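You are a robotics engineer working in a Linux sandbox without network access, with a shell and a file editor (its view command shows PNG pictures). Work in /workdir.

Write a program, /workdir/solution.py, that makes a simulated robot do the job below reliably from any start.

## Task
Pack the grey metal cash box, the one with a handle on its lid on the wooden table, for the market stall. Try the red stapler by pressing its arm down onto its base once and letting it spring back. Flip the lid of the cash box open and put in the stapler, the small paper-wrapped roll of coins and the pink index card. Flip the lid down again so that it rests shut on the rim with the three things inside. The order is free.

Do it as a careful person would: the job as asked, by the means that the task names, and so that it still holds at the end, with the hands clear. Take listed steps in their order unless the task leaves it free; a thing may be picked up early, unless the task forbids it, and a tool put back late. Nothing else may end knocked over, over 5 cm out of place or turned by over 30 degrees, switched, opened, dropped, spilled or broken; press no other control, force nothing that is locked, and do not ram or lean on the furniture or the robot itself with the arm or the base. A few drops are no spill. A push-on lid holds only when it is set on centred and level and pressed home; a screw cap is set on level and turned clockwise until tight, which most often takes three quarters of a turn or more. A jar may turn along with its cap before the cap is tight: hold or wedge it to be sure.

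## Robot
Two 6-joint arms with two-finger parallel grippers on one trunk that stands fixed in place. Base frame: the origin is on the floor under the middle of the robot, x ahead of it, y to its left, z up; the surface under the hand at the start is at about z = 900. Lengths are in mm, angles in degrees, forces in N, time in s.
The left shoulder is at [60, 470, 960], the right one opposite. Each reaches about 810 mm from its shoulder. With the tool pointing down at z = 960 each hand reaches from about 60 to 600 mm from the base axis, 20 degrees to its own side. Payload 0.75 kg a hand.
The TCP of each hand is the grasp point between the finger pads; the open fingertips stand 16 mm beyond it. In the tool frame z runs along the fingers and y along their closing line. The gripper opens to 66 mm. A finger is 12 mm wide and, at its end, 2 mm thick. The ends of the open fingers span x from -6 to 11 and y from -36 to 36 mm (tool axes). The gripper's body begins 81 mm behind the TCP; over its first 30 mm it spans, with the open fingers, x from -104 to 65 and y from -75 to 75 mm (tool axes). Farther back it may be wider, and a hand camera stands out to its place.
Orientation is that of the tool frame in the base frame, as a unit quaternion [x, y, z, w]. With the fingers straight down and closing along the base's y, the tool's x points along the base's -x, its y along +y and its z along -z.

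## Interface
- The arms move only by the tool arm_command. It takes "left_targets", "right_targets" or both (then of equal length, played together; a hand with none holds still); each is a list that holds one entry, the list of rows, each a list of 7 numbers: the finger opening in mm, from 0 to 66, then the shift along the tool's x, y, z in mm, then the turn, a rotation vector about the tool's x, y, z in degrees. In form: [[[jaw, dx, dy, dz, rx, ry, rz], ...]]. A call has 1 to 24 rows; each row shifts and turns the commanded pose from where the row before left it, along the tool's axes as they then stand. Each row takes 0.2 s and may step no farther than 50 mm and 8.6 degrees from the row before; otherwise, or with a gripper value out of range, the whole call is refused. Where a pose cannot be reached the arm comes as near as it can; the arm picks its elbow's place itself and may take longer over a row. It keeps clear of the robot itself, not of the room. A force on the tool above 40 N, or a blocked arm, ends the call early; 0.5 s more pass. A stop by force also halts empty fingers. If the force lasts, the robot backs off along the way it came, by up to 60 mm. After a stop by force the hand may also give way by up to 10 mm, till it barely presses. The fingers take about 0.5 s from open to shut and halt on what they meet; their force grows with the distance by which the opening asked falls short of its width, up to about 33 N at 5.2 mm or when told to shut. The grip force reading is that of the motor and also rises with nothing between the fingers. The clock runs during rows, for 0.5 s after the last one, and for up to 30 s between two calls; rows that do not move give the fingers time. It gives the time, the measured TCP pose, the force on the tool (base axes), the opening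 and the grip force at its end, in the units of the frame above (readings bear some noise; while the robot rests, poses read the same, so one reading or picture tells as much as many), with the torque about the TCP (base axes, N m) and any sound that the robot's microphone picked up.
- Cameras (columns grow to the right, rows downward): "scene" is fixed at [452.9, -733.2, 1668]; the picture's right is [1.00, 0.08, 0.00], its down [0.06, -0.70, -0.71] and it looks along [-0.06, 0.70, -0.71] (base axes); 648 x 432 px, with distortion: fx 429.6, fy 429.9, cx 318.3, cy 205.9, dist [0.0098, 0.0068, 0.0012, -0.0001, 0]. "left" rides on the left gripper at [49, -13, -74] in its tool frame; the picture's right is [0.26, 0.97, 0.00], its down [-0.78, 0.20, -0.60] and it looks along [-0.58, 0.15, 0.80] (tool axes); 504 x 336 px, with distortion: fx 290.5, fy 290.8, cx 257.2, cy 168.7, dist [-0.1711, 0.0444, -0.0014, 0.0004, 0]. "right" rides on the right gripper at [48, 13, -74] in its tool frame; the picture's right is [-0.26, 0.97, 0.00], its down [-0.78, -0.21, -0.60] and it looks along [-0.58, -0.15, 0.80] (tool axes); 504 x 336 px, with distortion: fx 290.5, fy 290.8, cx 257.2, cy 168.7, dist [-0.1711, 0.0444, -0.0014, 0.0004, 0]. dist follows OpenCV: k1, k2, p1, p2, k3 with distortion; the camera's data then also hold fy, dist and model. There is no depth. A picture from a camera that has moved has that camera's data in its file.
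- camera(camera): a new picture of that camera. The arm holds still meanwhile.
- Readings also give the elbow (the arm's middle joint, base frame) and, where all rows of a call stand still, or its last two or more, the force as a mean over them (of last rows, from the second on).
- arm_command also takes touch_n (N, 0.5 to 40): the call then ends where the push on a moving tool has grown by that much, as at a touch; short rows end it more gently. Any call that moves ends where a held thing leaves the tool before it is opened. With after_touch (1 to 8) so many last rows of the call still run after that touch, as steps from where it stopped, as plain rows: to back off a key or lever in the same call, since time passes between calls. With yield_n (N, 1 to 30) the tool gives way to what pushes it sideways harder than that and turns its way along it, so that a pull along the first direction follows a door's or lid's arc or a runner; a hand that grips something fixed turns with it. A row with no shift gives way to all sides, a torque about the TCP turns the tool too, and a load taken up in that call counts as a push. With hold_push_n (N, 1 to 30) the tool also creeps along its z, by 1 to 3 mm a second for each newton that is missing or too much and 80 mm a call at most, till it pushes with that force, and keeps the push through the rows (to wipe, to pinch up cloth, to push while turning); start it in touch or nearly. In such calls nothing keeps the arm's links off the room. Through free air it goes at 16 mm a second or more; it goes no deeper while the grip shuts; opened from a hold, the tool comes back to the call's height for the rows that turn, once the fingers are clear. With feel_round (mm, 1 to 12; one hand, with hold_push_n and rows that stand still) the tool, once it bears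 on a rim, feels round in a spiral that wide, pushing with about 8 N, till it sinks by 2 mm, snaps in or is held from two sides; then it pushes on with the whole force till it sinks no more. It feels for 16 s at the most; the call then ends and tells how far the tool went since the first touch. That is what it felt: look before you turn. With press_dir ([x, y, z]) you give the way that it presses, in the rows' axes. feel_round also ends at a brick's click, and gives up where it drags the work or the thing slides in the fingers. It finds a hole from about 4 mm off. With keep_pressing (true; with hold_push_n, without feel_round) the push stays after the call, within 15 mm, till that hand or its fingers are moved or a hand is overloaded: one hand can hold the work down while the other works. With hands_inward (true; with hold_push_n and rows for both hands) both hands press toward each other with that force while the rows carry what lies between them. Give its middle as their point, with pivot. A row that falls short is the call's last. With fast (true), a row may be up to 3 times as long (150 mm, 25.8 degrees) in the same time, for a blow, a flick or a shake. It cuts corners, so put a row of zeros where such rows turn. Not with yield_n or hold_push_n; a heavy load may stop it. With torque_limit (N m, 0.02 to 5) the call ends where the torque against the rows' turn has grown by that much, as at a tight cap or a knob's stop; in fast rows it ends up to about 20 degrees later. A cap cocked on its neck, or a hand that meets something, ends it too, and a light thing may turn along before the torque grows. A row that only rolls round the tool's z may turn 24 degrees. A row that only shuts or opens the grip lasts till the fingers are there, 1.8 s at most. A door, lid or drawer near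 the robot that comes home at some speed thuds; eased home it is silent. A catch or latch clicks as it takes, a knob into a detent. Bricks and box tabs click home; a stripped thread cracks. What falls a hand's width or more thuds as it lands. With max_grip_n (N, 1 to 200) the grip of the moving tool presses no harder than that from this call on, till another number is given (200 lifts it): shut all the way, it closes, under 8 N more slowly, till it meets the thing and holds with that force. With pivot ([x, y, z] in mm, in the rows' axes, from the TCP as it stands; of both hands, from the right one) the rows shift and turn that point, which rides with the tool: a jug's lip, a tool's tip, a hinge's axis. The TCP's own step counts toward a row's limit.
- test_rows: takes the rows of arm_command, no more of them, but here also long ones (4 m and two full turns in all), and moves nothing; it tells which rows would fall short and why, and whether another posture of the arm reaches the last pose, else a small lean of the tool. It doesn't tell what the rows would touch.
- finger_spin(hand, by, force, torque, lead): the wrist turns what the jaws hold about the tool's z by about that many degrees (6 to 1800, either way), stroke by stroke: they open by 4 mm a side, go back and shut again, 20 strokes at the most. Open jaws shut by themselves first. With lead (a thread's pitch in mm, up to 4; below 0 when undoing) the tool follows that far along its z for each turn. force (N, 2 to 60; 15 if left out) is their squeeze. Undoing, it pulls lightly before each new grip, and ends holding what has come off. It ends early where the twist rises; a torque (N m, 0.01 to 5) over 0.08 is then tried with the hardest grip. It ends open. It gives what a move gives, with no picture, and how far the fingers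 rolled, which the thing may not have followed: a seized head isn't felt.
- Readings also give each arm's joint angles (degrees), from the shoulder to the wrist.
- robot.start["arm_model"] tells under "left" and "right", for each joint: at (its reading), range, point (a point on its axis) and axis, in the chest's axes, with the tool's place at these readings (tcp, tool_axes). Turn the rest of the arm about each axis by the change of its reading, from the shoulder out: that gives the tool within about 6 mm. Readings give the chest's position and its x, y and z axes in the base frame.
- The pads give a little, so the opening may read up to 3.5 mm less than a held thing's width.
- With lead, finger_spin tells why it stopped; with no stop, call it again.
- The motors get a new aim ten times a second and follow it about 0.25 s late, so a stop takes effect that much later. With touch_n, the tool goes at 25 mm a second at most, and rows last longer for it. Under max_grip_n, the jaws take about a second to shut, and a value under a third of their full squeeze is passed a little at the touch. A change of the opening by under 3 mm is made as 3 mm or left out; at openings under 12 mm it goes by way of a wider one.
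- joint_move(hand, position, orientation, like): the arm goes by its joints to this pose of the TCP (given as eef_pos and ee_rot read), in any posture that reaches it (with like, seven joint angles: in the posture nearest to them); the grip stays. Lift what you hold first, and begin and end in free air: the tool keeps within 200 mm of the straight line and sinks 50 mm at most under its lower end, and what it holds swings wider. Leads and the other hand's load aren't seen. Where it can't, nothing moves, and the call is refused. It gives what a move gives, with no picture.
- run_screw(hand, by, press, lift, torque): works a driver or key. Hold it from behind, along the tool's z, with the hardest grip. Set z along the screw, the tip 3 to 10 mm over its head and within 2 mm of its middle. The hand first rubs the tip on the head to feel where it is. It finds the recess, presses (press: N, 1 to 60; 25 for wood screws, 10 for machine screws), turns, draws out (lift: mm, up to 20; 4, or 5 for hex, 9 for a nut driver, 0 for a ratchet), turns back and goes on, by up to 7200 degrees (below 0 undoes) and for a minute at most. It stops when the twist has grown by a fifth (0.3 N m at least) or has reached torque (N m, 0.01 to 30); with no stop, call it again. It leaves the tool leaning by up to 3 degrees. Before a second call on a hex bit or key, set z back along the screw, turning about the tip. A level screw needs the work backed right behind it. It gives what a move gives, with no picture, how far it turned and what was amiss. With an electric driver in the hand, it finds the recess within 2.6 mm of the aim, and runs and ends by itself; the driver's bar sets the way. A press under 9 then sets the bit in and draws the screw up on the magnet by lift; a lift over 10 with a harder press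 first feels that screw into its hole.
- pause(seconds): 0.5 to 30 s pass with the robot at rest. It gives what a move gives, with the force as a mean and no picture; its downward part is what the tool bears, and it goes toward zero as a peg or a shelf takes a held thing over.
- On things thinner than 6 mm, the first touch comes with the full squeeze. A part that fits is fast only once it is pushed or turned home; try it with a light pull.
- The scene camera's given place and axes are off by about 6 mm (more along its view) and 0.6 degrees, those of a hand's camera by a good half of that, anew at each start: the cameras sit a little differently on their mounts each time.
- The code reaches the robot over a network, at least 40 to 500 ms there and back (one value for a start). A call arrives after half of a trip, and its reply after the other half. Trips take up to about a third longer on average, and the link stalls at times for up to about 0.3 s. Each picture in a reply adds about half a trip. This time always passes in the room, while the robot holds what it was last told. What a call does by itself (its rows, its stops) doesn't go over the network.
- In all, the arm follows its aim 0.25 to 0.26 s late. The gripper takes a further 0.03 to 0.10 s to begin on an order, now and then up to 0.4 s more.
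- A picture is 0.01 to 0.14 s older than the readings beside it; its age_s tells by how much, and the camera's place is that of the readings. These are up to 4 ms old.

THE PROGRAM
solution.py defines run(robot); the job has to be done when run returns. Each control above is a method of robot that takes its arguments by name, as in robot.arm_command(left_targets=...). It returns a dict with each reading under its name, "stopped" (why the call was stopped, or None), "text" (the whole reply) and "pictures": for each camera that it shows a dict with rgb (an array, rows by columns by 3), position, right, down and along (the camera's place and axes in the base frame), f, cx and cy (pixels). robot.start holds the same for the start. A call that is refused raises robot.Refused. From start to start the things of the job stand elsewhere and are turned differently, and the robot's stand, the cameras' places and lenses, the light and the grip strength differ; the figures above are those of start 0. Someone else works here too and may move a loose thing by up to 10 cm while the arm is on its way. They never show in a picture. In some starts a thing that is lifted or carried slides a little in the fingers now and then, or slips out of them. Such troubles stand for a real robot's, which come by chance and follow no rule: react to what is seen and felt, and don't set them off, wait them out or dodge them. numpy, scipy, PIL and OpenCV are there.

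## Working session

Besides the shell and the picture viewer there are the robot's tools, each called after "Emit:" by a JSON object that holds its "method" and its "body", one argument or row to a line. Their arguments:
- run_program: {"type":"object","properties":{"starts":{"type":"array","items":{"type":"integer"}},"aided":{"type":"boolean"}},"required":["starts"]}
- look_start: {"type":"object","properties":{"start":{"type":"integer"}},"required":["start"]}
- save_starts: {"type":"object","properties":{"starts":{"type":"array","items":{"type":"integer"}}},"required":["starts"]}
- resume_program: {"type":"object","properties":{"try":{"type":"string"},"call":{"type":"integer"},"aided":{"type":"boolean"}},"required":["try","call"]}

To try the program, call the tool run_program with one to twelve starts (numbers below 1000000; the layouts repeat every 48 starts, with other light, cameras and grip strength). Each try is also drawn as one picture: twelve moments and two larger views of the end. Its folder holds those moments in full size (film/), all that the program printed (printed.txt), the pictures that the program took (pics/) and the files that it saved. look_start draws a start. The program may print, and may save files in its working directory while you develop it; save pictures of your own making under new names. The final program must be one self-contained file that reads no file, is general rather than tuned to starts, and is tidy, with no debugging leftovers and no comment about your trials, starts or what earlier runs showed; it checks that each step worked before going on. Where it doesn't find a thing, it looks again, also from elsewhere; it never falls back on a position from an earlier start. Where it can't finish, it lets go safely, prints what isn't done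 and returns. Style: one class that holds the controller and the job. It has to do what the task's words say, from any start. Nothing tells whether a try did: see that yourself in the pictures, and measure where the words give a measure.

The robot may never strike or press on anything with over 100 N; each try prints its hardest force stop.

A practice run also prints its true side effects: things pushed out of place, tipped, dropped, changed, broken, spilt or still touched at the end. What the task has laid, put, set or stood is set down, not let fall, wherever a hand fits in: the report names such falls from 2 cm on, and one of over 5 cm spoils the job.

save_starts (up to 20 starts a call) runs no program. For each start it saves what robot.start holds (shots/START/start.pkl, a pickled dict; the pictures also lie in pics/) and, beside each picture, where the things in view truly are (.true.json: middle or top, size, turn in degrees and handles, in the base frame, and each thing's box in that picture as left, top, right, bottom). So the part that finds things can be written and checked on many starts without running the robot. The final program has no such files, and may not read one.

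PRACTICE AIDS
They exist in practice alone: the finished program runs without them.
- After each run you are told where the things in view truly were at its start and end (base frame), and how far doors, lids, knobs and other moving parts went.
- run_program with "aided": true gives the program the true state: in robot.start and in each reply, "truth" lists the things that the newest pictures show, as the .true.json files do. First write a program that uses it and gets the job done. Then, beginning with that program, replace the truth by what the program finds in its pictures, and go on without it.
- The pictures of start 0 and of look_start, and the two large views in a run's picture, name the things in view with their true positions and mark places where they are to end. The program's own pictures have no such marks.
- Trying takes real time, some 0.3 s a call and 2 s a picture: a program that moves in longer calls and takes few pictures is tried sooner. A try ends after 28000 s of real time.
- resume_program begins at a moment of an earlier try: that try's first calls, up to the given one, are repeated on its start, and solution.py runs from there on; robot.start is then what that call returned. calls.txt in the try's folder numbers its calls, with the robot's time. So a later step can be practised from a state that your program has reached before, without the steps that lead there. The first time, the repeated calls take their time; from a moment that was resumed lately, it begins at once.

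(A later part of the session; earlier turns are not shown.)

```bash
cd /workdir; cat parts/e_vision.py parts/h_look.py
```

```text
    # ---------------------------------------------------------------- seeing
    # One Gaussian estimate holds the places of the things together with the errors of the
    # joints and of the cameras' mounts. Every picture refines it by the things' outlines.

    def start_estimate(self):
        spreads = {("scene", "mount"): [5, 5, 10, 0.6, 0.6, 0.6]}
        for hand in ("left", "right"):
            spreads[hand, "offset"] = [0.8, 1, 0.8, 2.5, 1.3, 2.5]
            spreads[hand, "sag"] = [1e-3, 0.04, 0.15, 0.4, 0.4, 1e-3]
            spreads[hand, "mount"] = [2.3, 2.3, 5, 0.35, 0.35, 0.35]
        spreads.update({name: [1, 1, 1] for name in self.things})
        ends = np.cumsum([len(spread) for spread in spreads.values()])
        self.slots = {key: np.arange(end - len(spread), end) for (key, spread), end in zip(spreads.items(), ends)}
        self.state = np.zeros(ends[-1])
        self.covariance = np.diag(np.concatenate(list(spreads.values())) ** 2.0)

    def place_of(self, name):
        return self.state[self.slots[name]].copy()

    def pose_of(self, name, state=None):
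        x, y, yaw = np.moveaxis((self.state if state is None else state)[..., self.slots[name]], -1, 0)
        return lying(x, y, yaw, BOX_FLOOR * self.things[name].packed)

    def forget(self, key, values, spread):
        """Start a part of the estimate afresh."""
        slots = self.slots[key]
        self.state[slots] = values
        self.covariance[slots, :] = self.covariance[:, slots] = 0
        self.covariance[slots, slots] = np.square(spread)

    def believe(self, name, place, spread=8.0):
        self.forget(name, place, [spread, spread, spread / 2])
        self.things[name].found = True

    def camera_pose(self, view, state=None):
        state = self.state if state is None else state
        pose = view.mount @ motion(state[..., self.slots[view.name, "mount"]])
        return self.carrier_pose(view, state) @ pose

    def carrier_pose(self, view, state):
        if view.name == "scene":
            return np.eye(4)
        arm = self.arms[view.name]
        return self.tool_at(arm, view.joints + self.joint_errors(arm, view.torques, state))

    @staticmethod
    def pixels(view, points):
        """Where points, given in the camera's frame, show in the picture."""
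        depth = np.maximum(points[..., Z], 1)
        x, y = points[..., X] / depth, points[..., Y] / depth
        k1, k2, p1, p2, _ = view.distortion
        square = np.minimum(x * x + y * y, 2.5)
        gain = 1 + square * (k1 + square * k2)
        bent = np.stack([x * gain + 2 * p1 * x * y + p2 * (square + 2 * x * x),
                         y * gain + 2 * p2 * x * y + p1 * (square + 2 * y * y)], -1)
        return np.clip(bent * view.focal + view.centre, -3000, 3000)

    @staticmethod
    def sample(image, pixels, outside=0.0):
        pixels = pixels.astype(np.float32)
        return cv2.remap(image, pixels[..., 0], pixels[..., 1], cv2.INTER_LINEAR, borderValue=outside)

    def level_pixels(self, view, xs, ys, z):
        """Pixels of a level grid, rows along x and columns along y."""
        grid = np.stack(np.broadcast_arrays(xs[:, None], ys[None, :], z), -1)
        return self.pixels(view, apply(inverse(self.camera_pose(view)), grid))

    def make_view(self, name, picture):
        """A picture with its camera's model, the parts hidden by the arms, and its colour maps."""
        pose = shift(*picture["position"])
        axes = np.column_stack([picture["right"], picture["down"], picture["along"]])
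        pose[:3, :3] = Rotation.from_matrix(axes).as_matrix()
        view = SimpleNamespace(name=name, mount=pose, distortion=np.array(picture["dist"], float),
                               focal=np.array([picture["f"], picture["fy"]]),
                               centre=np.array([picture["cx"], picture["cy"]]),
                               rgb=np.asarray(picture["rgb"], np.float32))
        if name != "scene":
            arm = self.arms[name]
            view.joints, view.jaw = arm.read, arm.width
            view.torques = self.weight_torques(arm, arm.read)
            view.mount = inverse(self.tool_at(arm, arm.read)) @ pose
        view.arms = [(arm, self.true_joints(arm), arm.width) for arm in self.arms.values()]
        view.hidden = self.hidden_by_arms(view)
        view.maps = self.colour_maps(view)
        return view

    def hidden_by_arms(self, view):
        height, width = view.rgb.shape[:2]
        grid = np.stack(np.meshgrid(np.arange(1.5, width, 4), np.arange(1.5, height, 4)), -1)
        rays = cv2.undistortPoints(((grid - view.centre) / view.focal).reshape(-1, 1, 2), np.eye(3), view.distortion)
        rays = np.c_[rays[:, 0], np.ones(len(rays))]
        rays /= np.linalg.norm(rays, axis=1, keepdims=True)
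        hidden = np.zeros(len(rays), bool)
        for arm, joints, jaw in view.arms:
            if arm.name == view.name:
                joints = view.joints + self.joint_errors(arm, view.torques, self.state)
            centres, radii = self.arm_balls(arm, joints, self.hand_balls(jaw))
            centres = apply(inverse(self.camera_pose(view)), centres)
            distances = np.linalg.norm(centres, axis=1)
            radii = radii + (2 if arm.name == view.name else 10)
            apart = distances > radii + 12
            hidden |= (rays @ centres[apart].T > np.sqrt(distances[apart] ** 2 - radii[apart] ** 2)).any(1)
        return cv2.resize(hidden.reshape(grid.shape[:2]).astype(np.float32), (width, height))

    def colour_maps(self, view):
        """How much each pixel is of each colour, from 0 to 1, judged against the table's wood."""
        logs = np.log(cv2.GaussianBlur(view.rgb, (0, 0), 0.7) + 6)
        features = np.dstack([logs[..., 0] - logs[..., 1], logs[..., 1] - logs[..., 2], logs[..., 1]])
        pixels = self.level_pixels(view, np.arange(300, 620, 8.0), np.arange(-450, 400, 8.0), TABLE)
        red, yellow, light = self.sample(features, pixels)[self.sample(view.hidden, pixels, 1) < 0.1].T
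        wood = (red + yellow > 0.18) & (red + yellow < 0.65) & (abs(red - yellow) < 0.18) & (light > 3.9)
        if wood.sum() > 40:
            self.wood[view.name] = np.median([red[wood], yellow[wood], light[wood]], axis=1)
        table = self.wood.get(view.name, np.array([0.16, 0.2, 5.0]))
        red, yellow, light = np.moveaxis(features - table.astype(np.float32), -1, 0)
        warmth = red + yellow

        def above(values, level, softness):
            return np.clip(0.5 + (values - np.float32(level)) / softness, 0, 1)

        lit = above(light, -1.5, 0.4)
        return {
            "light": light,
            "line": cv2.morphologyEx(light, cv2.MORPH_BLACKHAT, np.ones((7, 7), np.uint8)) * 3,
            "dark": above(-light, 0.85, 0.4),
            "grey": above(-warmth, 0.12, 0.16) * above(warmth, -0.385, 0.07) * above(yellow - red, -0.25, 0.1) * lit,
            "pink": above(red - yellow, 0.2, 0.16) * above(-yellow, 0.07, 0.08) * above(-red, -0.5, 0.15) * lit,
            "red": above(red, 0.3, 0.25) * above(red - yellow, 0.33, 0.2) * above(yellow, -0.27, 0.1),
            "orange": above(warmth, 0.25, 0.3) * above(yellow, 0.03, 0.1) * above(light, -0.9, 0.3),
            "brown": above(warmth, 0.17, 0.2) * above(yellow, 0.02, 0.1) * above(-light, 0.05, 0.3) * lit,
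        }

    def probes_of(self, name):
        if name == BOX and self.lid:
            upright = apply(hinged(self.lid), np.array([(x, y, 66) for x in (-110, 0, 110) for y in (-30, 65)]))
            probes = border_probes(121, 80, 12, 6, 22) + border_probes(125, 84, 52, 5, 22)
            return np.vstack([probes, np.c_[upright, np.ones(len(upright))]])
        return np.array(self.things[name].probes, float)

    def match_scores(self, name, view, xs, ys, yaws):
        """How well the thing fits a picture at each place of a grid: about 1 at best."""
        thing, probes, cell = self.things[name], self.probes_of(name), xs[1] - xs[0]
        pad = int(np.hypot(probes[:, X], probes[:, Y]).max() / cell) + 2
        wide_x, wide_y = (axis[0] + cell * np.arange(-pad, len(axis) + pad) for axis in (xs, ys))
        evidence = (view.maps[thing.colour] - 0.5) * (1 - view.hidden)
        layers = {z: self.sample(evidence, self.level_pixels(view, wide_x, wide_y, TABLE + z + BOX_FLOOR * thing.packed))
                  for z in set(probes[:, Z])}
        scores = np.zeros((len(yaws), len(xs), len(ys)), np.float32)
        for score, yaw in zip(scores, yaws):
            cells = np.round(apply(turn(Z, yaw), probes[:, :3]) / cell).astype(int) + pad
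            for (i, j, _), (z, weight) in zip(cells, probes[:, 2:]):
                score += np.float32(weight) * layers[z][i:i + len(xs), j:j + len(ys)]
        return scores / np.maximum(probes[:, 3], 0).sum()

    def match_grid(self, name, view, place, leeway, cell, yaws):
        """Places around a given one, and their scores."""
        xs, ys = (middle + np.arange(-half, half + cell / 2, cell) for middle, half in zip(place, leeway))
        yaws = place[2] + yaws
        places = np.stack(np.meshgrid(yaws, xs, ys, indexing="ij"), -1)[..., [1, 2, 0]]
        return places, self.match_scores(name, view, xs, ys, yaws)

    def discover(self, name, views):
        """Search the table for a thing, in pictures that may be some cm out of line."""
        thing, total = self.things[name], 0
        middle, leeway = thing.zone
        for view in views:
            places, scores = self.match_grid(name, view, (*middle, 0), leeway, 3.5, np.arange(0, thing.period, 9))
            for other in self.things:
                if other != name and self.things[other].found and not self.things[other].packed:
                    offsets = apply(inverse(self.pose_of(other)), np.dstack([places[0, ..., :2], 0 * scores[0]]))
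                    half = abs(self.things[other].parts[0]).max(0) + 8 if other != BOX or not self.lid else [0, 0]
                    scores[:, (abs(offsets[..., X]) < half[X]) & (abs(offsets[..., Y]) < half[Y])] = 0
            scores = np.clip(scores - thing.sure / 2, 0, None) * (places[..., X] > (self.edge or 0))
            total = total + maximum_filter(scores, (3, 9, 9), mode="wrap") + 0.2 * scores
        thing.found = False
        if total.max() > thing.sure * 0.7:
            self.believe(name, places[np.unravel_index(total.argmax(), total.shape)], 15)

    def varied_states(self):
        return self.state + 1e-3 * np.vstack([np.zeros(len(self.state)), np.eye(len(self.state))])

    def track(self, name, view, aimed_at=False):
        """Match a known thing in a picture, also if it has been moved. Tells whether it shows."""
        thing, states = self.things[name], self.varied_states()
        to_camera = inverse(self.camera_pose(view, states))
        pixels = self.pixels(view, apply(to_camera @ self.pose_of(name, states), np.vstack(thing.parts)))
        slopes = (pixels[1:] - pixels[0]).reshape(len(self.state), -1).T
        slopes = np.linalg.pinv(slopes[:, self.slots[name]]) @ slopes
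        doubt = slopes @ self.covariance @ slopes.T + np.diag([3.0, 3.0, 4.0]) ** 2
        reach = 90 if name in (CARD, COINS) else 54
        places, scores = self.match_grid(name, view, self.place_of(name), (129, 129), 3, np.arange(-reach, reach + 1, 6))
        offsets = places - self.place_of(name)
        surprise = ((offsets @ np.linalg.inv(doubt)) * offsets).sum(-1)
        best = np.unravel_index((scores - 0.012 * np.minimum(surprise, 16)).argmax(), scores.shape)
        if scores[best] < thing.sure:
            return False
        if surprise[best] > 16:
            if not aimed_at and scores[best] < 1.5 * thing.sure:
                return False
            self.believe(name, places[best], 20)
            return self.track(name, view)
        places, scores = self.match_grid(name, view, places[best], (20, 20), 1, np.arange(-16, 17, 2))
        places, weights = places.reshape(-1, 3), np.exp((scores.ravel() - scores.max()) / 0.02)
        noise = np.cov(places.T, aweights=weights, bias=True) + np.eye(3) * thing.blur ** 2
        gain = self.covariance @ slopes.T @ np.linalg.inv(slopes @ self.covariance @ slopes.T + noise)
        self.state = self.state + gain @ (np.average(places, 0, weights) - self.place_of(name))
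        self.covariance = self.covariance - gain @ slopes @ self.covariance
        return True

    def spots(self, name):
        """Some points that a look at the thing should take in."""
        thing = self.things[name]
        points = np.vstack([thing.parts[0], apply(hinged(self.lid), thing.parts[1])] if name == BOX else thing.parts)
        return apply(self.pose_of(name), points[::len(points) // 12 | 1] * [1.1, 1.1, 1])

    def outline_of(self, view, pose, shape, least_spacing):
        """Points along a convex part's outline, their pixels and their outward normals."""
        x, y, z = apply(pose, shape).mean(0)
        facing = apply(turn(X, bearing(y, np.hypot(x, z))) @ turn(Y, -bearing(x, z)) @ pose, shape)
        if facing[:, Z].min() < 10 or z < 0:
            return None
        hull = cv2.convexHull((1000 * facing[:, :2] / facing[:, 2:]).astype(np.float32), returnPoints=False)
        hull = shape[np.r_[hull[:, 0], hull[0]]]
        lengths = np.r_[0, np.cumsum(np.linalg.norm(np.diff(hull, axis=0), axis=1))]
        spacing = max(np.linalg.norm([x, y, z]) * 5 / view.focal[0], least_spacing)
        marks = np.arange(0, lengths[-1] - 0.3, spacing)[:, None] + [0, 0.3]
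        points = np.stack([np.interp(marks, lengths, column) for column in hull.T], -1)
        return self.with_normals(view, pose, points[:, 0], points[:, 1])

    def with_normals(self, view, pose, points, neighbours):
        pixels = self.pixels(view, apply(pose, points))
        tangents = self.pixels(view, apply(pose, neighbours)) - pixels
        return points, pixels, tangents[:, ::-1] * [1, -1] / (np.linalg.norm(tangents, axis=1, keepdims=True) + 1e-9)

    def finger_samples(self, view):
        """Outlines of the fingertips: per part its owner (none), colour, points, pixels and normals."""
        pose = inverse(self.camera_pose(view)) @ self.carrier_pose(view, self.state)
        outlines = [self.outline_of(view, pose, (FINGER + [0, view.jaw / 2, 0]) * [1, side, 1], 1.5) for side in (1, -1)]
        return [(None, "dark", *(part[outline[0][:, Z] > -4] for part in outline)) for outline in outlines]

    def thing_samples(self, view):
        """The same for the things, as far as nothing else stands before or behind their outlines."""
        to_camera = inverse(self.camera_pose(view))
        cover, outlines = view.hidden.copy(), []
        for name, thing in self.things.items():
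            shapes = [thing.parts[0], apply(hinged(self.lid), thing.parts[1])] if name == BOX else thing.parts
            for shape in shapes if thing.found else []:
                outline = self.outline_of(view, to_camera @ self.pose_of(name), shape, 4)
                if outline is not None:
                    cv2.fillPoly(cover, [np.round(outline[1]).astype(np.int32)], 1.0)
                    if name in (BOX, STAPLER, CARD) and not thing.packed:
                        outlines.append((name, outline))
        samples = []
        for name, (points, pixels, normals) in outlines:
            clear = self.sample(cover, (pixels + 3 * normals)[None], 1)[0] < 0.1
            clear &= (points[:, Z] > 30) | (name != BOX)
            samples.append((name, self.things[name].colour, points[clear], pixels[clear], normals[clear]))
        if self.things[BOX].found and not self.lid:
            samples.append(self.seam_samples(view, to_camera @ self.pose_of(BOX)))
        return [sample for sample in samples if len(sample[2])]

    def seam_samples(self, view, pose):
        """The same for the dark line between the box and its shut lid, on the walls that face the camera."""
        along = np.arange(-108, 109, 8.0)
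        points = np.array([(x, y, 53) for x in along[abs(along) > 40] for y in (-84, 84)]
                          + [(x, y, 53) for y in along[abs(along) < 70] for x in (-125, 125)])
        outward = np.where(abs(points) == [125, 84, 0], np.sign(points), 0)
        to_eye = inverse(pose)[:3, 3] - points
        facing = (to_eye * outward).sum(1) > 0.3 * np.linalg.norm(to_eye, axis=1)
        points, pixels, normals = self.with_normals(view, pose, points, points + np.cross(outward, [0, 0, 0.3]))
        clear = facing & (self.sample(view.hidden, pixels[None], 1)[0] < 0.1)
        return BOX, "line", points[clear], pixels[clear], normals[clear]

    def find_edges(self, view, owner, colour, pixels, normals, reach):
        """How far along each normal the part's colour ends, and whether it plainly does so."""
        offsets = np.arange(-int(reach.max()) - 4, int(reach.max()) + 5)
        lines = pixels[:, None] + normals[:, None] * offsets[:, None]
        share = self.sample(view.maps[colour], lines)
        blocked = self.sample(view.hidden if owner else np.zeros_like(view.hidden), lines, 1) > 0.1
        windows = np.lib.stride_tricks.sliding_window_view
        kernel = [0, 0, 0, 1, 1.6, 1, 0, 0, 0] if colour == "line" else [1, 1, 1, 0.6, 0, -0.6, -1, -1, -1]
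        drop = windows(share, 9, axis=1) @ np.array(kernel) / 3.6
        drop[windows(blocked, 9, axis=1).any(-1) | (abs(offsets[4:-4]) > reach[:, None])] = 0
        rows = np.arange(len(pixels))
        best = (drop * (1 - 0.3 * (offsets[4:-4] / reach[:, None]) ** 2)).argmax(1)
        if colour == "line":
            near = share[rows[:, None], best[:, None] + np.arange(2, 7)] ** 2 + 1e-6
            return offsets[4:-4][best] + near @ np.arange(-2, 3) / near.sum(1), drop[rows, best] > 0.2
        colours = self.sample(view.rgb, lines)[rows[:, None], best[:, None] + np.arange(1, 8)]
        colours = colours - 0.8 * colours.mean(-1, keepdims=True)
        contrast = colours[:, 0] - colours[:, -1]
        inside = np.einsum("ijk,ik->ij", colours - colours[:, -1:], contrast)
        inside = np.clip(inside / (np.square(contrast).sum(1, keepdims=True) + 1e-6), 0, 1)
        return offsets[4:-4][best] + inside.sum(1) - 3.5, drop[rows, best] > 0.4

    def refine(self, views, samples_of):
        """Fit the estimate to the outlines in pictures."""
        prior, stiffness = self.state.copy(), np.linalg.inv(self.covariance)
        for shrink in (1, 0.7, 0.45, 0.3, 0.15, 0, 0):
            states, found = self.varied_states(), []
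            for view in views:
                to_camera = inverse(self.camera_pose(view, states))
                for owner, colour, points, pixels, normals in samples_of(view):
                    pose = self.pose_of(owner, states) if owner else self.carrier_pose(view, states)
                    seen = apply(to_camera @ pose, points)
                    slopes = ((self.pixels(view, seen[1:]) - pixels) * normals).sum(-1).T / 1e-3
                    spread = np.sqrt(((slopes @ self.covariance) * slopes).sum(1))
                    reach = np.clip(shrink * np.minimum(3 * spread, 40), 3, 5 if colour == "line" else None)
                    miss, plain = self.find_edges(view, owner, colour, pixels, normals, reach)
                    noise = np.hypot(1.2, view.focal[0] / seen[0, :, Z]) * (1.5 if colour == "grey" else 1)
                    found.append(np.c_[miss, reach, noise, slopes][plain])
            if sum(map(len, found)) < 12:
                self.state = prior
                return
            found = np.vstack(found)
            (misses, reaches, noises), slopes, change = found[:, :3].T, found[:, 3:], np.zeros(len(prior))
            for scale in (1, 0.5, 0.3, 0.2, 0.2):
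                left = misses - slopes @ change
                weights = 1 / (noises ** 2 + (reaches / 4) ** 2) / (1 + (left / (scale * reaches + 0.3)) ** 2)
                information = stiffness + slopes.T @ (slopes * weights[:, None])
                pull = slopes.T @ (weights * misses) + stiffness @ (prior - self.state)
                change = np.linalg.solve(information, pull)
            self.state = self.state + change
        self.covariance = np.linalg.inv(information)

    def fit_fingers(self, arm, views):
        """Find how a hand's camera truly sits, from the fingertips: they are dark in every picture."""
        own = [view for view in views if view.name == arm.name] + [arm.sight]
        arm.sight.maps["dark"] = np.min([view.maps["dark"] for view in own], 0)
        self.refine([arm.sight], self.finger_samples)
        for view in own:
            view.hidden = self.hidden_by_arms(view)

    # --------------------------------------------------------------- looking

    def picture(self, name):
        return self.make_view(name, self.robot.camera(camera=name)["pictures"][name])

    def in_sight(self, view, cameras, points):
        """Which points a camera would show, neither behind an arm nor behind the things."""
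        seen = apply(inverse(cameras), points)
        pixels = self.pixels(view, seen).reshape(-1, len(points), 2)
        shown = (self.sample(view.hidden, pixels, 1) < 0.1).reshape(seen.shape[:-1])
        for name, pose, half in self.blocks(self.lid):
            outside = self.distances(points, pose, half) > 10
            if name == BOX or name == "lid" or name in self.things and outside.all():
                eyes = apply(inverse(pose), cameras[..., None, :3, 3])
                rays = apply(inverse(pose), points) - eyes + 1e-6
                hits = np.stack([(-np.array(half) - eyes) / rays, (half - eyes) / rays])
                enter, leave = hits.min(0).max(-1), hits.max(0).min(-1)
                shown &= (enter > leave) | (enter > 0.97) | (leave < 0)
        return shown

    def plan_look(self, arm, points, distance, near=None, azimuths=(-180, 180), tilts=(0, 45)):
        """Joints for a picture of points, from about a distance and if possible close to given joints."""
        near = self.true_joints(arm) if near is None else near
        middle, blocks = points.mean(0), self.blocks(self.lid)
        mount = arm.sight.mount @ motion(self.state[self.slots[arm.name, "mount"]])

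        def cameras(azimuth, tilt, roll, away, nod):
            return shift(*middle) @ aimed(azimuth, tilt, roll) @ shift(z=-away) @ turn(X, nod)

        def recipe(*values):
            tools = cameras(*values) @ inverse(mount)
            missed = 1 - self.in_sight(arm.sight, cameras(*values), points).mean(-1)
            detour = np.square((self.joints_for(arm, tools) - near) / [40, 40, 40, 70, 70, 120]).sum(-1)
            return (self.slacks(arm, tools[:, None], OPEN, blocks),
                    8 * missed + 0.3 * detour + 3 * np.log(values[3] / distance) ** 2)

        bounds = [azimuths, tilts, (-270, 270), (0.7 * distance, 2.2 * distance), (-22, 8)]
        plan = self.optimise(recipe, bounds, 300)
        plan.arm, plan.joints = arm, self.joints_for(arm, cameras(*plan.values) @ inverse(mount))
        return plan

    def look(self, *plans):
        """Carry out the best of some planned looks."""
        plan = self.best(plans, "there is no place to look from")
        self.take_turn(plan.arm)
        self.set_jaw(plan.arm, OPEN)
        self.travel(plan.arm, plan.joints)
        return self.picture(plan.arm.name)

    def observe(self, view, wanted=None):
        """Bring the estimate up to date with a picture. Tells whether the wanted thing shows in it."""
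        for key, slots in self.slots.items():
            drift = 1.0 if key in self.things else 0.04 if key[1] == "offset" else 0
            self.covariance[slots, slots] += (3 * drift if key == wanted else drift) ** 2
        names = [name for name, thing in self.things.items() if thing.found and name != wanted and not thing.packed]
        shown = wanted is not None and self.track(wanted, view, True)
        for name in names:
            if name != STAMP and self.in_sight(view, self.camera_pose(view), self.spots(name)).mean() > 0.3:
                self.track(name, view)
        self.refine([view], self.thing_samples)
        return shown

    def find(self, arm, name, near=None):
        """Have a close look at a thing before handling it, and search for it if it is gone."""
        if self.things[name].found:
            for distance in (340, 420) if name == BOX else (190, 330):
                if self.observe(self.look(self.plan_look(arm, self.spots(name), distance, near)), name):
                    return
        self.rediscover(name)
        raise Setback(f"the {name} was not where it had been")

    def scan(self):
        """Pictures of the whole front of the table, from somewhat different places each time."""
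        for hand, middles in (("left", (310, 90)), ("right", (-420, -230, -40))):
            for middle in middles:
                points = np.array([(x, middle + y, TABLE + 20) for x in np.linspace(290, 690 - abs(middle) / 3, 6)
                                   for y in np.linspace(-170, 170, 6)])
                yield self.look(self.plan_look(self.arms[hand], points + self.random.normal(0, 10, 3), 380, tilts=(0, 35)))

    def rediscover(self, name):
        self.things[name].found = False
        views = []
        for view in self.scan():
            self.observe(view)
            views.append(view)
        self.discover(name, views + [self.picture("scene")])
        if not self.things[name].found:
            raise Setback(f"the {name} is nowhere to be seen")
        for view in views:
            self.track(name, view)
        if name == BOX:
            self.find_front(views)

    def measure_edge(self, arm, y, extra=np.zeros((0, 3)), wanted=None):
        """Find the table's front edge from above, where its wood ends against the darker room below."""
        xs = (self.edge - 25, self.edge + 25) if self.edge else (280, 400)
        points = np.vstack([[(x, y + along, TABLE) for x in xs for along in (-110, -55, 0, 55, 110)], extra])
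        view = self.look(self.plan_look(arm, points, 230 if self.edge else 320, None, (125, 235), (16, 40)))
        shown = self.observe(view, wanted)
        eye = self.camera_pose(view)[:3, 3]
        xs = np.arange(self.edge - 25, self.edge + 25) if self.edge else np.arange(240.0, eye[X] + 30)
        pixels = self.level_pixels(view, xs, y + np.arange(-200, 200, 4.0), TABLE)
        light, clear = self.sample(view.maps["light"], pixels), self.sample(view.hidden, pixels, 1) < 0.1
        rises = np.array([np.percentile((after - before)[usable], 40) if usable.sum() > 15 else 0
                          for before, after, usable in zip(light, light[6:], clear[:-6] & clear[6:])])
        if rises.max() < 0.15:
            raise Setback("the table's edge does not show")
        last = np.flatnonzero(rises >= min(0.3, rises.max()))[-1]
        weights = np.clip(rises, 0, None) ** 2 * (abs(np.arange(len(rises)) - last + 2) < 8)
        self.edge = np.average(xs[3:-3], weights=weights)
        return shown

    def lock_contrast(self, view):
        """The long side of the box that faces a camera (+1 or -1), and how its middle stands out, if it shows."""
        box, camera = self.pose_of(BOX), self.camera_pose(view)
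        eye = (inverse(box) @ camera)[:3, 3]
        side = np.sign(eye[Y])
        points = apply(box, np.array([(middle + x, side * 84, 28 + z) for middle in (-26, 0, 26)
                                      for x in (-6, -3, 3, 6) for z in (-4, 0, 4)]))
        sharpness = view.focal[0] * (abs(eye[Y]) - 84) / np.square(eye - [0, side * 84, 28]).sum()
        if sharpness < 0.25 or not self.in_sight(view, camera, points).all():
            return side, None
        colours = np.log(self.sample(view.rgb, self.pixels(view, apply(inverse(camera), points))[None])[0] + 6)
        left, middle, right = np.median(colours.reshape(3, -1, 3), axis=1)
        return side, min(np.linalg.norm(middle - left), np.linalg.norm(middle - right))

    def find_front(self, views):
        """Turn the box's frame so that its y points to the side with the lock."""
        for _ in range(4):
            votes = [side * np.clip(contrast / 0.14 - 1, -1, 1)
                     for side, contrast in map(self.lock_contrast, views) if contrast is not None]
            if abs(sum(votes)) > 0.55:
                self.state[self.slots[BOX][2]] += 180 * (sum(votes) < 0)
                return
            yaw = self.place_of(BOX)[2]
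            wall = np.array([(x, 86, z) for x in (-60, -30, 0, 30, 60) for z in (20, 50)])
            views = views + [self.look(*(
                self.plan_look(arm, apply(self.pose_of(BOX), wall * [1, side, 1]), 280, None,
                               (yaw - 90 * side - 35, yaw - 90 * side + 35), (35, 65))
                for arm in self.arms.values() for side in (1, -1)))]
            self.observe(views[-1], BOX)
        raise Setback("the front of the cash box cannot be told from its back")

    def survey(self):
        """Find the things and the table's edge, and the errors of the arms and cameras along with them."""
        views = [self.picture("scene"), *self.scan()]
        for arm in self.arms.values():
            self.fit_fingers(arm, views)
        for name in (CARD, STAPLER, COINS, BOX):
            self.discover(name, views)
            for view in views if self.things[name].found else []:
                self.track(name, view)
        self.refine(views, self.thing_samples)
        if self.things[CARD].found:
            self.left_end = self.place_of(CARD)[Y] + 70
        self.measure_edge(self.arms["right"], -150)
        self.discover(STAMP, views)
        for view in views if self.things[STAMP].found else []:
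            self.track(STAMP, view)
        if self.things[BOX].found:
            self.find_front(views)
```

```bash
cd /workdir; cat tools/vis.py tools/t_sur.py tools/devlog.py tools/build.py tools/fake.py exp/f1.py tools/truth.py; ls exp runs
```

```text
import sys,pickle,time,glob; sys.path[:0]=['/workdir/tools']
from truth import *
from mm import mm
exec(''.join(open(f).read() for f in sorted(glob.glob('/workdir/parts/*.py'))))
np.set_printoptions(precision=1,suppress=True,linewidth=220)
NAMES={BOX:'cash box',STAPLER:'stapler',COINS:'coin roll',CARD:'index card',STAMP:'rubber stamp'}
def tp(T,n): t=T[NAMES[n]]; return np.array([*t['centre'][:2],t['yaw']+180.])
def err(p,T,n,per=180): d=p-tp(T,n); d[2]=wrapped(d[2],per); return d
def draw(v,view,mask=False):
    im=view.rgb[...,::-1].copy()
    if mask: im[...,0]+=60*view.hidden
    im=im.clip(0,255).astype(np.uint8)
    for o,c,pts,px,n in v.thing_samples(view)+(v.finger_samples(view) if view.name!='scene' and view.jaw>60 else []):
        for u in px: cv2.circle(im,tuple(np.round(u*16).astype(int).tolist()),12,(0,255,0),-1,cv2.LINE_AA,4)
    for n in(COINS,STAMP):
        if v.things[n].found:
            for u in v.pixels(view,apply(inverse(v.camera_pose(view))@v.pose_of(n),v.things[n].parts[0])): cv2.circle(im,tuple(np.round(u*16).astype(int).tolist()),12,(255,255,0),-1,cv2.LINE_AA,4)
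    return im
def load(run):
    log=pickle.load(open(f'/workdir/runs/{run}/log.pkl','rb')); p=CashBoxPacker(SimpleNamespace(start=log[0][2])); views=[]
    for name,k,r in log[1:]:
        if name=='camera': views.append(p.make_view(k['camera'],r['pictures'][k['camera']]))
        else: p.note(r)
    return p,views
S13=[0,7,39,12,36,38,25,18,44,22,17,35]
def edge_of(s): T=truth(s); return T['rubber stamp']['centre'][0]-60
def fmt(e): return '%5.1f %5.1f %5.1f'%tuple(e)
from vis import *
for s in S13:
    p,allv=load(f'013_start{s}'); T=truth(s); views=[allv[i] for i in(0,1,2,4,5,6)]; out='%2d'%s
    p.picture=lambda n:views[0]; p.scan=lambda:views[1:]; p.plan_look=lambda *a:0; p.look=lambda *a:allv[7]
    try: p.survey()
    except Setback as e: out+=' '+str(e)[:12]
    e1=p.edge-edge_of(s)-err(p.place_of(BOX),T,BOX)[0]; p.edge=None; p.look=lambda *a:allv[3]; p.measure_edge(0,260); e2=p.edge-edge_of(s)-err(p.place_of(CARD),T,CARD)[0]
    print(out,'edge %.1f %.1f'%(e1,e2),'|',' | '.join(fmt(err(p.place_of(n),T,n,360 if n in(BOX,STAPLER) else 180)) for n in (CARD,STAPLER,COINS,BOX,STAMP)),[(int(a*np.cos(np.radians(err(p.place_of(BOX),T,BOX,360)[2]))*1.1),round(float(b),2)) for a,b in map(p.lock_contrast,allv) if b is not None])
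import pickle, faulthandler, traceback, time
np.set_printoptions(precision=1, suppress=True, linewidth=200)
class Tap:
    def __init__(s, robot): s.robot=robot; s.start=robot.start; s.Refused=robot.Refused; s.log=[('start',{},robot.start)]; s.last=robot.start; s.truth={t['name']:t for t in robot.start.get('truth',[])}
    def __getattr__(s, name):
        def call(**k):
            r=getattr(s.robot,name)(**k); s.log.append((name,k,r))
            if name!='camera': s.last=r
            s.truth.update({t['name']:t for t in r.get('truth',[])})
            return r
        return call
def dev(robot, job, seconds=2400):
    faulthandler.dump_traceback_later(seconds, exit=True); tap=Tap(robot)
    try: job(tap)
    except Exception: print(traceback.format_exc()[-900:])
    finally: pickle.dump(tap.log,open('log.pkl','wb')); faulthandler.cancel_dump_traceback_later()
import sys,glob
main=''.join(open(f).read() for f in sorted(glob.glob('/workdir/parts/*.py')))
if len(sys.argv)>1: main+='\n'+open('/workdir/tools/devlog.py').read()+''.join(open(f).read() for f in sys.argv[1:])
open('/workdir/solution.py','w').write(main); compile(main,'s','exec'); print(main.count('\n'),'lines')
# kinematic stand-in for the robot (no physics; pictures are the start's)
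import sys; sys.path[:0]=['/workdir/tools']
from truth import *
from scipy.spatial.transform import Rotation as R_
class Fake:
    class Refused(Exception): pass
    def __init__(s,n):
        s.start=start(n); s.r={k:v for k,v in s.start.items() if k!='pictures'}; s.r['stopped']=None; s.pose={h:(np.array(s.r[h+'_eef_pos'],float),R_.from_quat(s.r[h+'_ee_rot'])) for h in('left','right')}
    def reply(s):
        for h,(p,R) in s.pose.items(): s.r[h+'_eef_pos']=p.tolist(); s.r[h+'_ee_rot']=R.as_quat().tolist()
        return dict(s.r)
    def joint_move(s,hand,position,orientation): s.pose[hand]=(np.array(position),R_.from_quat(orientation)); return s.reply()
    def arm_command(s,**k):
        for h in s.pose:
            for w in k.get(h+'_targets',[[]])[0]:
                assert np.linalg.norm(w[1:4])<=50 and np.linalg.norm(w[4:])<=8.6 and 0<=w[0]<=66,w
                p,R=s.pose[h]; s.pose[h]=(p+R.apply(w[1:4]),R*R_.from_rotvec(w[4:],degrees=True)); s.r[h+'_grip_width']=w[0]; s.r['time']+=.2
        s.r['time']+=.8; return s.reply()
    def camera(s,camera):
        pic=dict(s.start['pictures'][camera])
        if camera!='scene':
            p0,R0=np.array(s.start[camera+'_eef_pos']),R_.from_quat(s.start[camera+'_ee_rot']); p,R=s.pose[camera]; D=R*R0.inv()
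            pic['position']=p+D.apply(pic['position']-p0)
            for a in('right','down','along'): pic[a]=D.apply(pic[a])
        return {'pictures':{camera:pic}}
if __name__=='__main__':
    import os; os.chdir('/tmp'); exec(open('/workdir/solution.py').read()); run(Fake(int(sys.argv[1])))
def job(robot):
    p=CashBoxPacker(robot); p.picture('scene')
    for h,strips in (('left',(330,120)),('right',(-470,-260,-60))):
        arm=p.arms[h]; p.anchor(arm)
        for y in strips:
            pts=np.array([(x,y+d,TABLE+20) for x in np.linspace(280,680 if abs(y)<300 else 540,7) for d in np.linspace(-170,170,7)])
            t=time.time(); w=p.look_at(arm,pts,380); c=p.camera_pose(w); 0 and print(h,y,c[:3,3],c[:3,2],'%.2f'%p.in_sight(w,c,pts).mean(),arm.read,(p.tool(arm)-p.tool_at(arm,arm.goal))[:3,3],robot.last['time'])
        pts=np.array([(x,(260 if h=='left' else -200)+d,TABLE) for x in (270,340,410) for d in np.linspace(-140,140,7)])
        w=p.look_at(arm,pts,300,azimuths=(140,220),tilts=(15,40)); c=p.camera_pose(w); 0 and print(h,c[:3,3],c[:3,2],'%.2f'%p.in_sight(w,c,pts).mean(),arm.read,(p.tool(arm)-p.tool_at(arm,arm.goal))[:3,3],robot.last['time'])
def run(robot): dev(robot,job,600)
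import json,pickle,numpy as np
def truth(s):
    T={}
    for c in ['scene','left','right']:
        for t in json.load(open(f'/workdir/shots/{s}/pics/000_{c}.true.json'))['things']:
            T.setdefault(t['name'],t)
    return T
def start(s):
    return pickle.load(open(f'/workdir/shots/{s}/start.pkl','rb'))
if __name__=='__main__':
  for s in range(48):
    T=truth(s); d=start(s)
    f=lambda n:'%4d %4d %4d'%(*T[n]['centre'][:2],T[n]['yaw']) if n in T else 'None'
    sc=T.get('postal scale',{}).get('centre')
    print('%2d'%s,'box',f('cash box'),'|stap',f('stapler'),'|coin',f('coin roll'),'|card',f('index card'),'|stamp',f('rubber stamp'),'|scale',sc and sc[:2], 'cam',d['pictures']['scene']['position'].round().astype(int), T['cash box']['size'], T['cash box']['foot_top_z'][0])
exp:
e1.py
e2.py
e3.py
e4.py
e5.py
e6.py
e7.py
e8.py
f1.py

runs:
002_start1
005_start10
006_start3
007_start40
007_start6
008_start3
009_start3
010_start3
011_start3
012_start3
013_start0
013_start12
013_start17
013_start18
013_start22
013_start25
013_start35
013_start36
013_start38
013_start39
013_start44
013_start7
```

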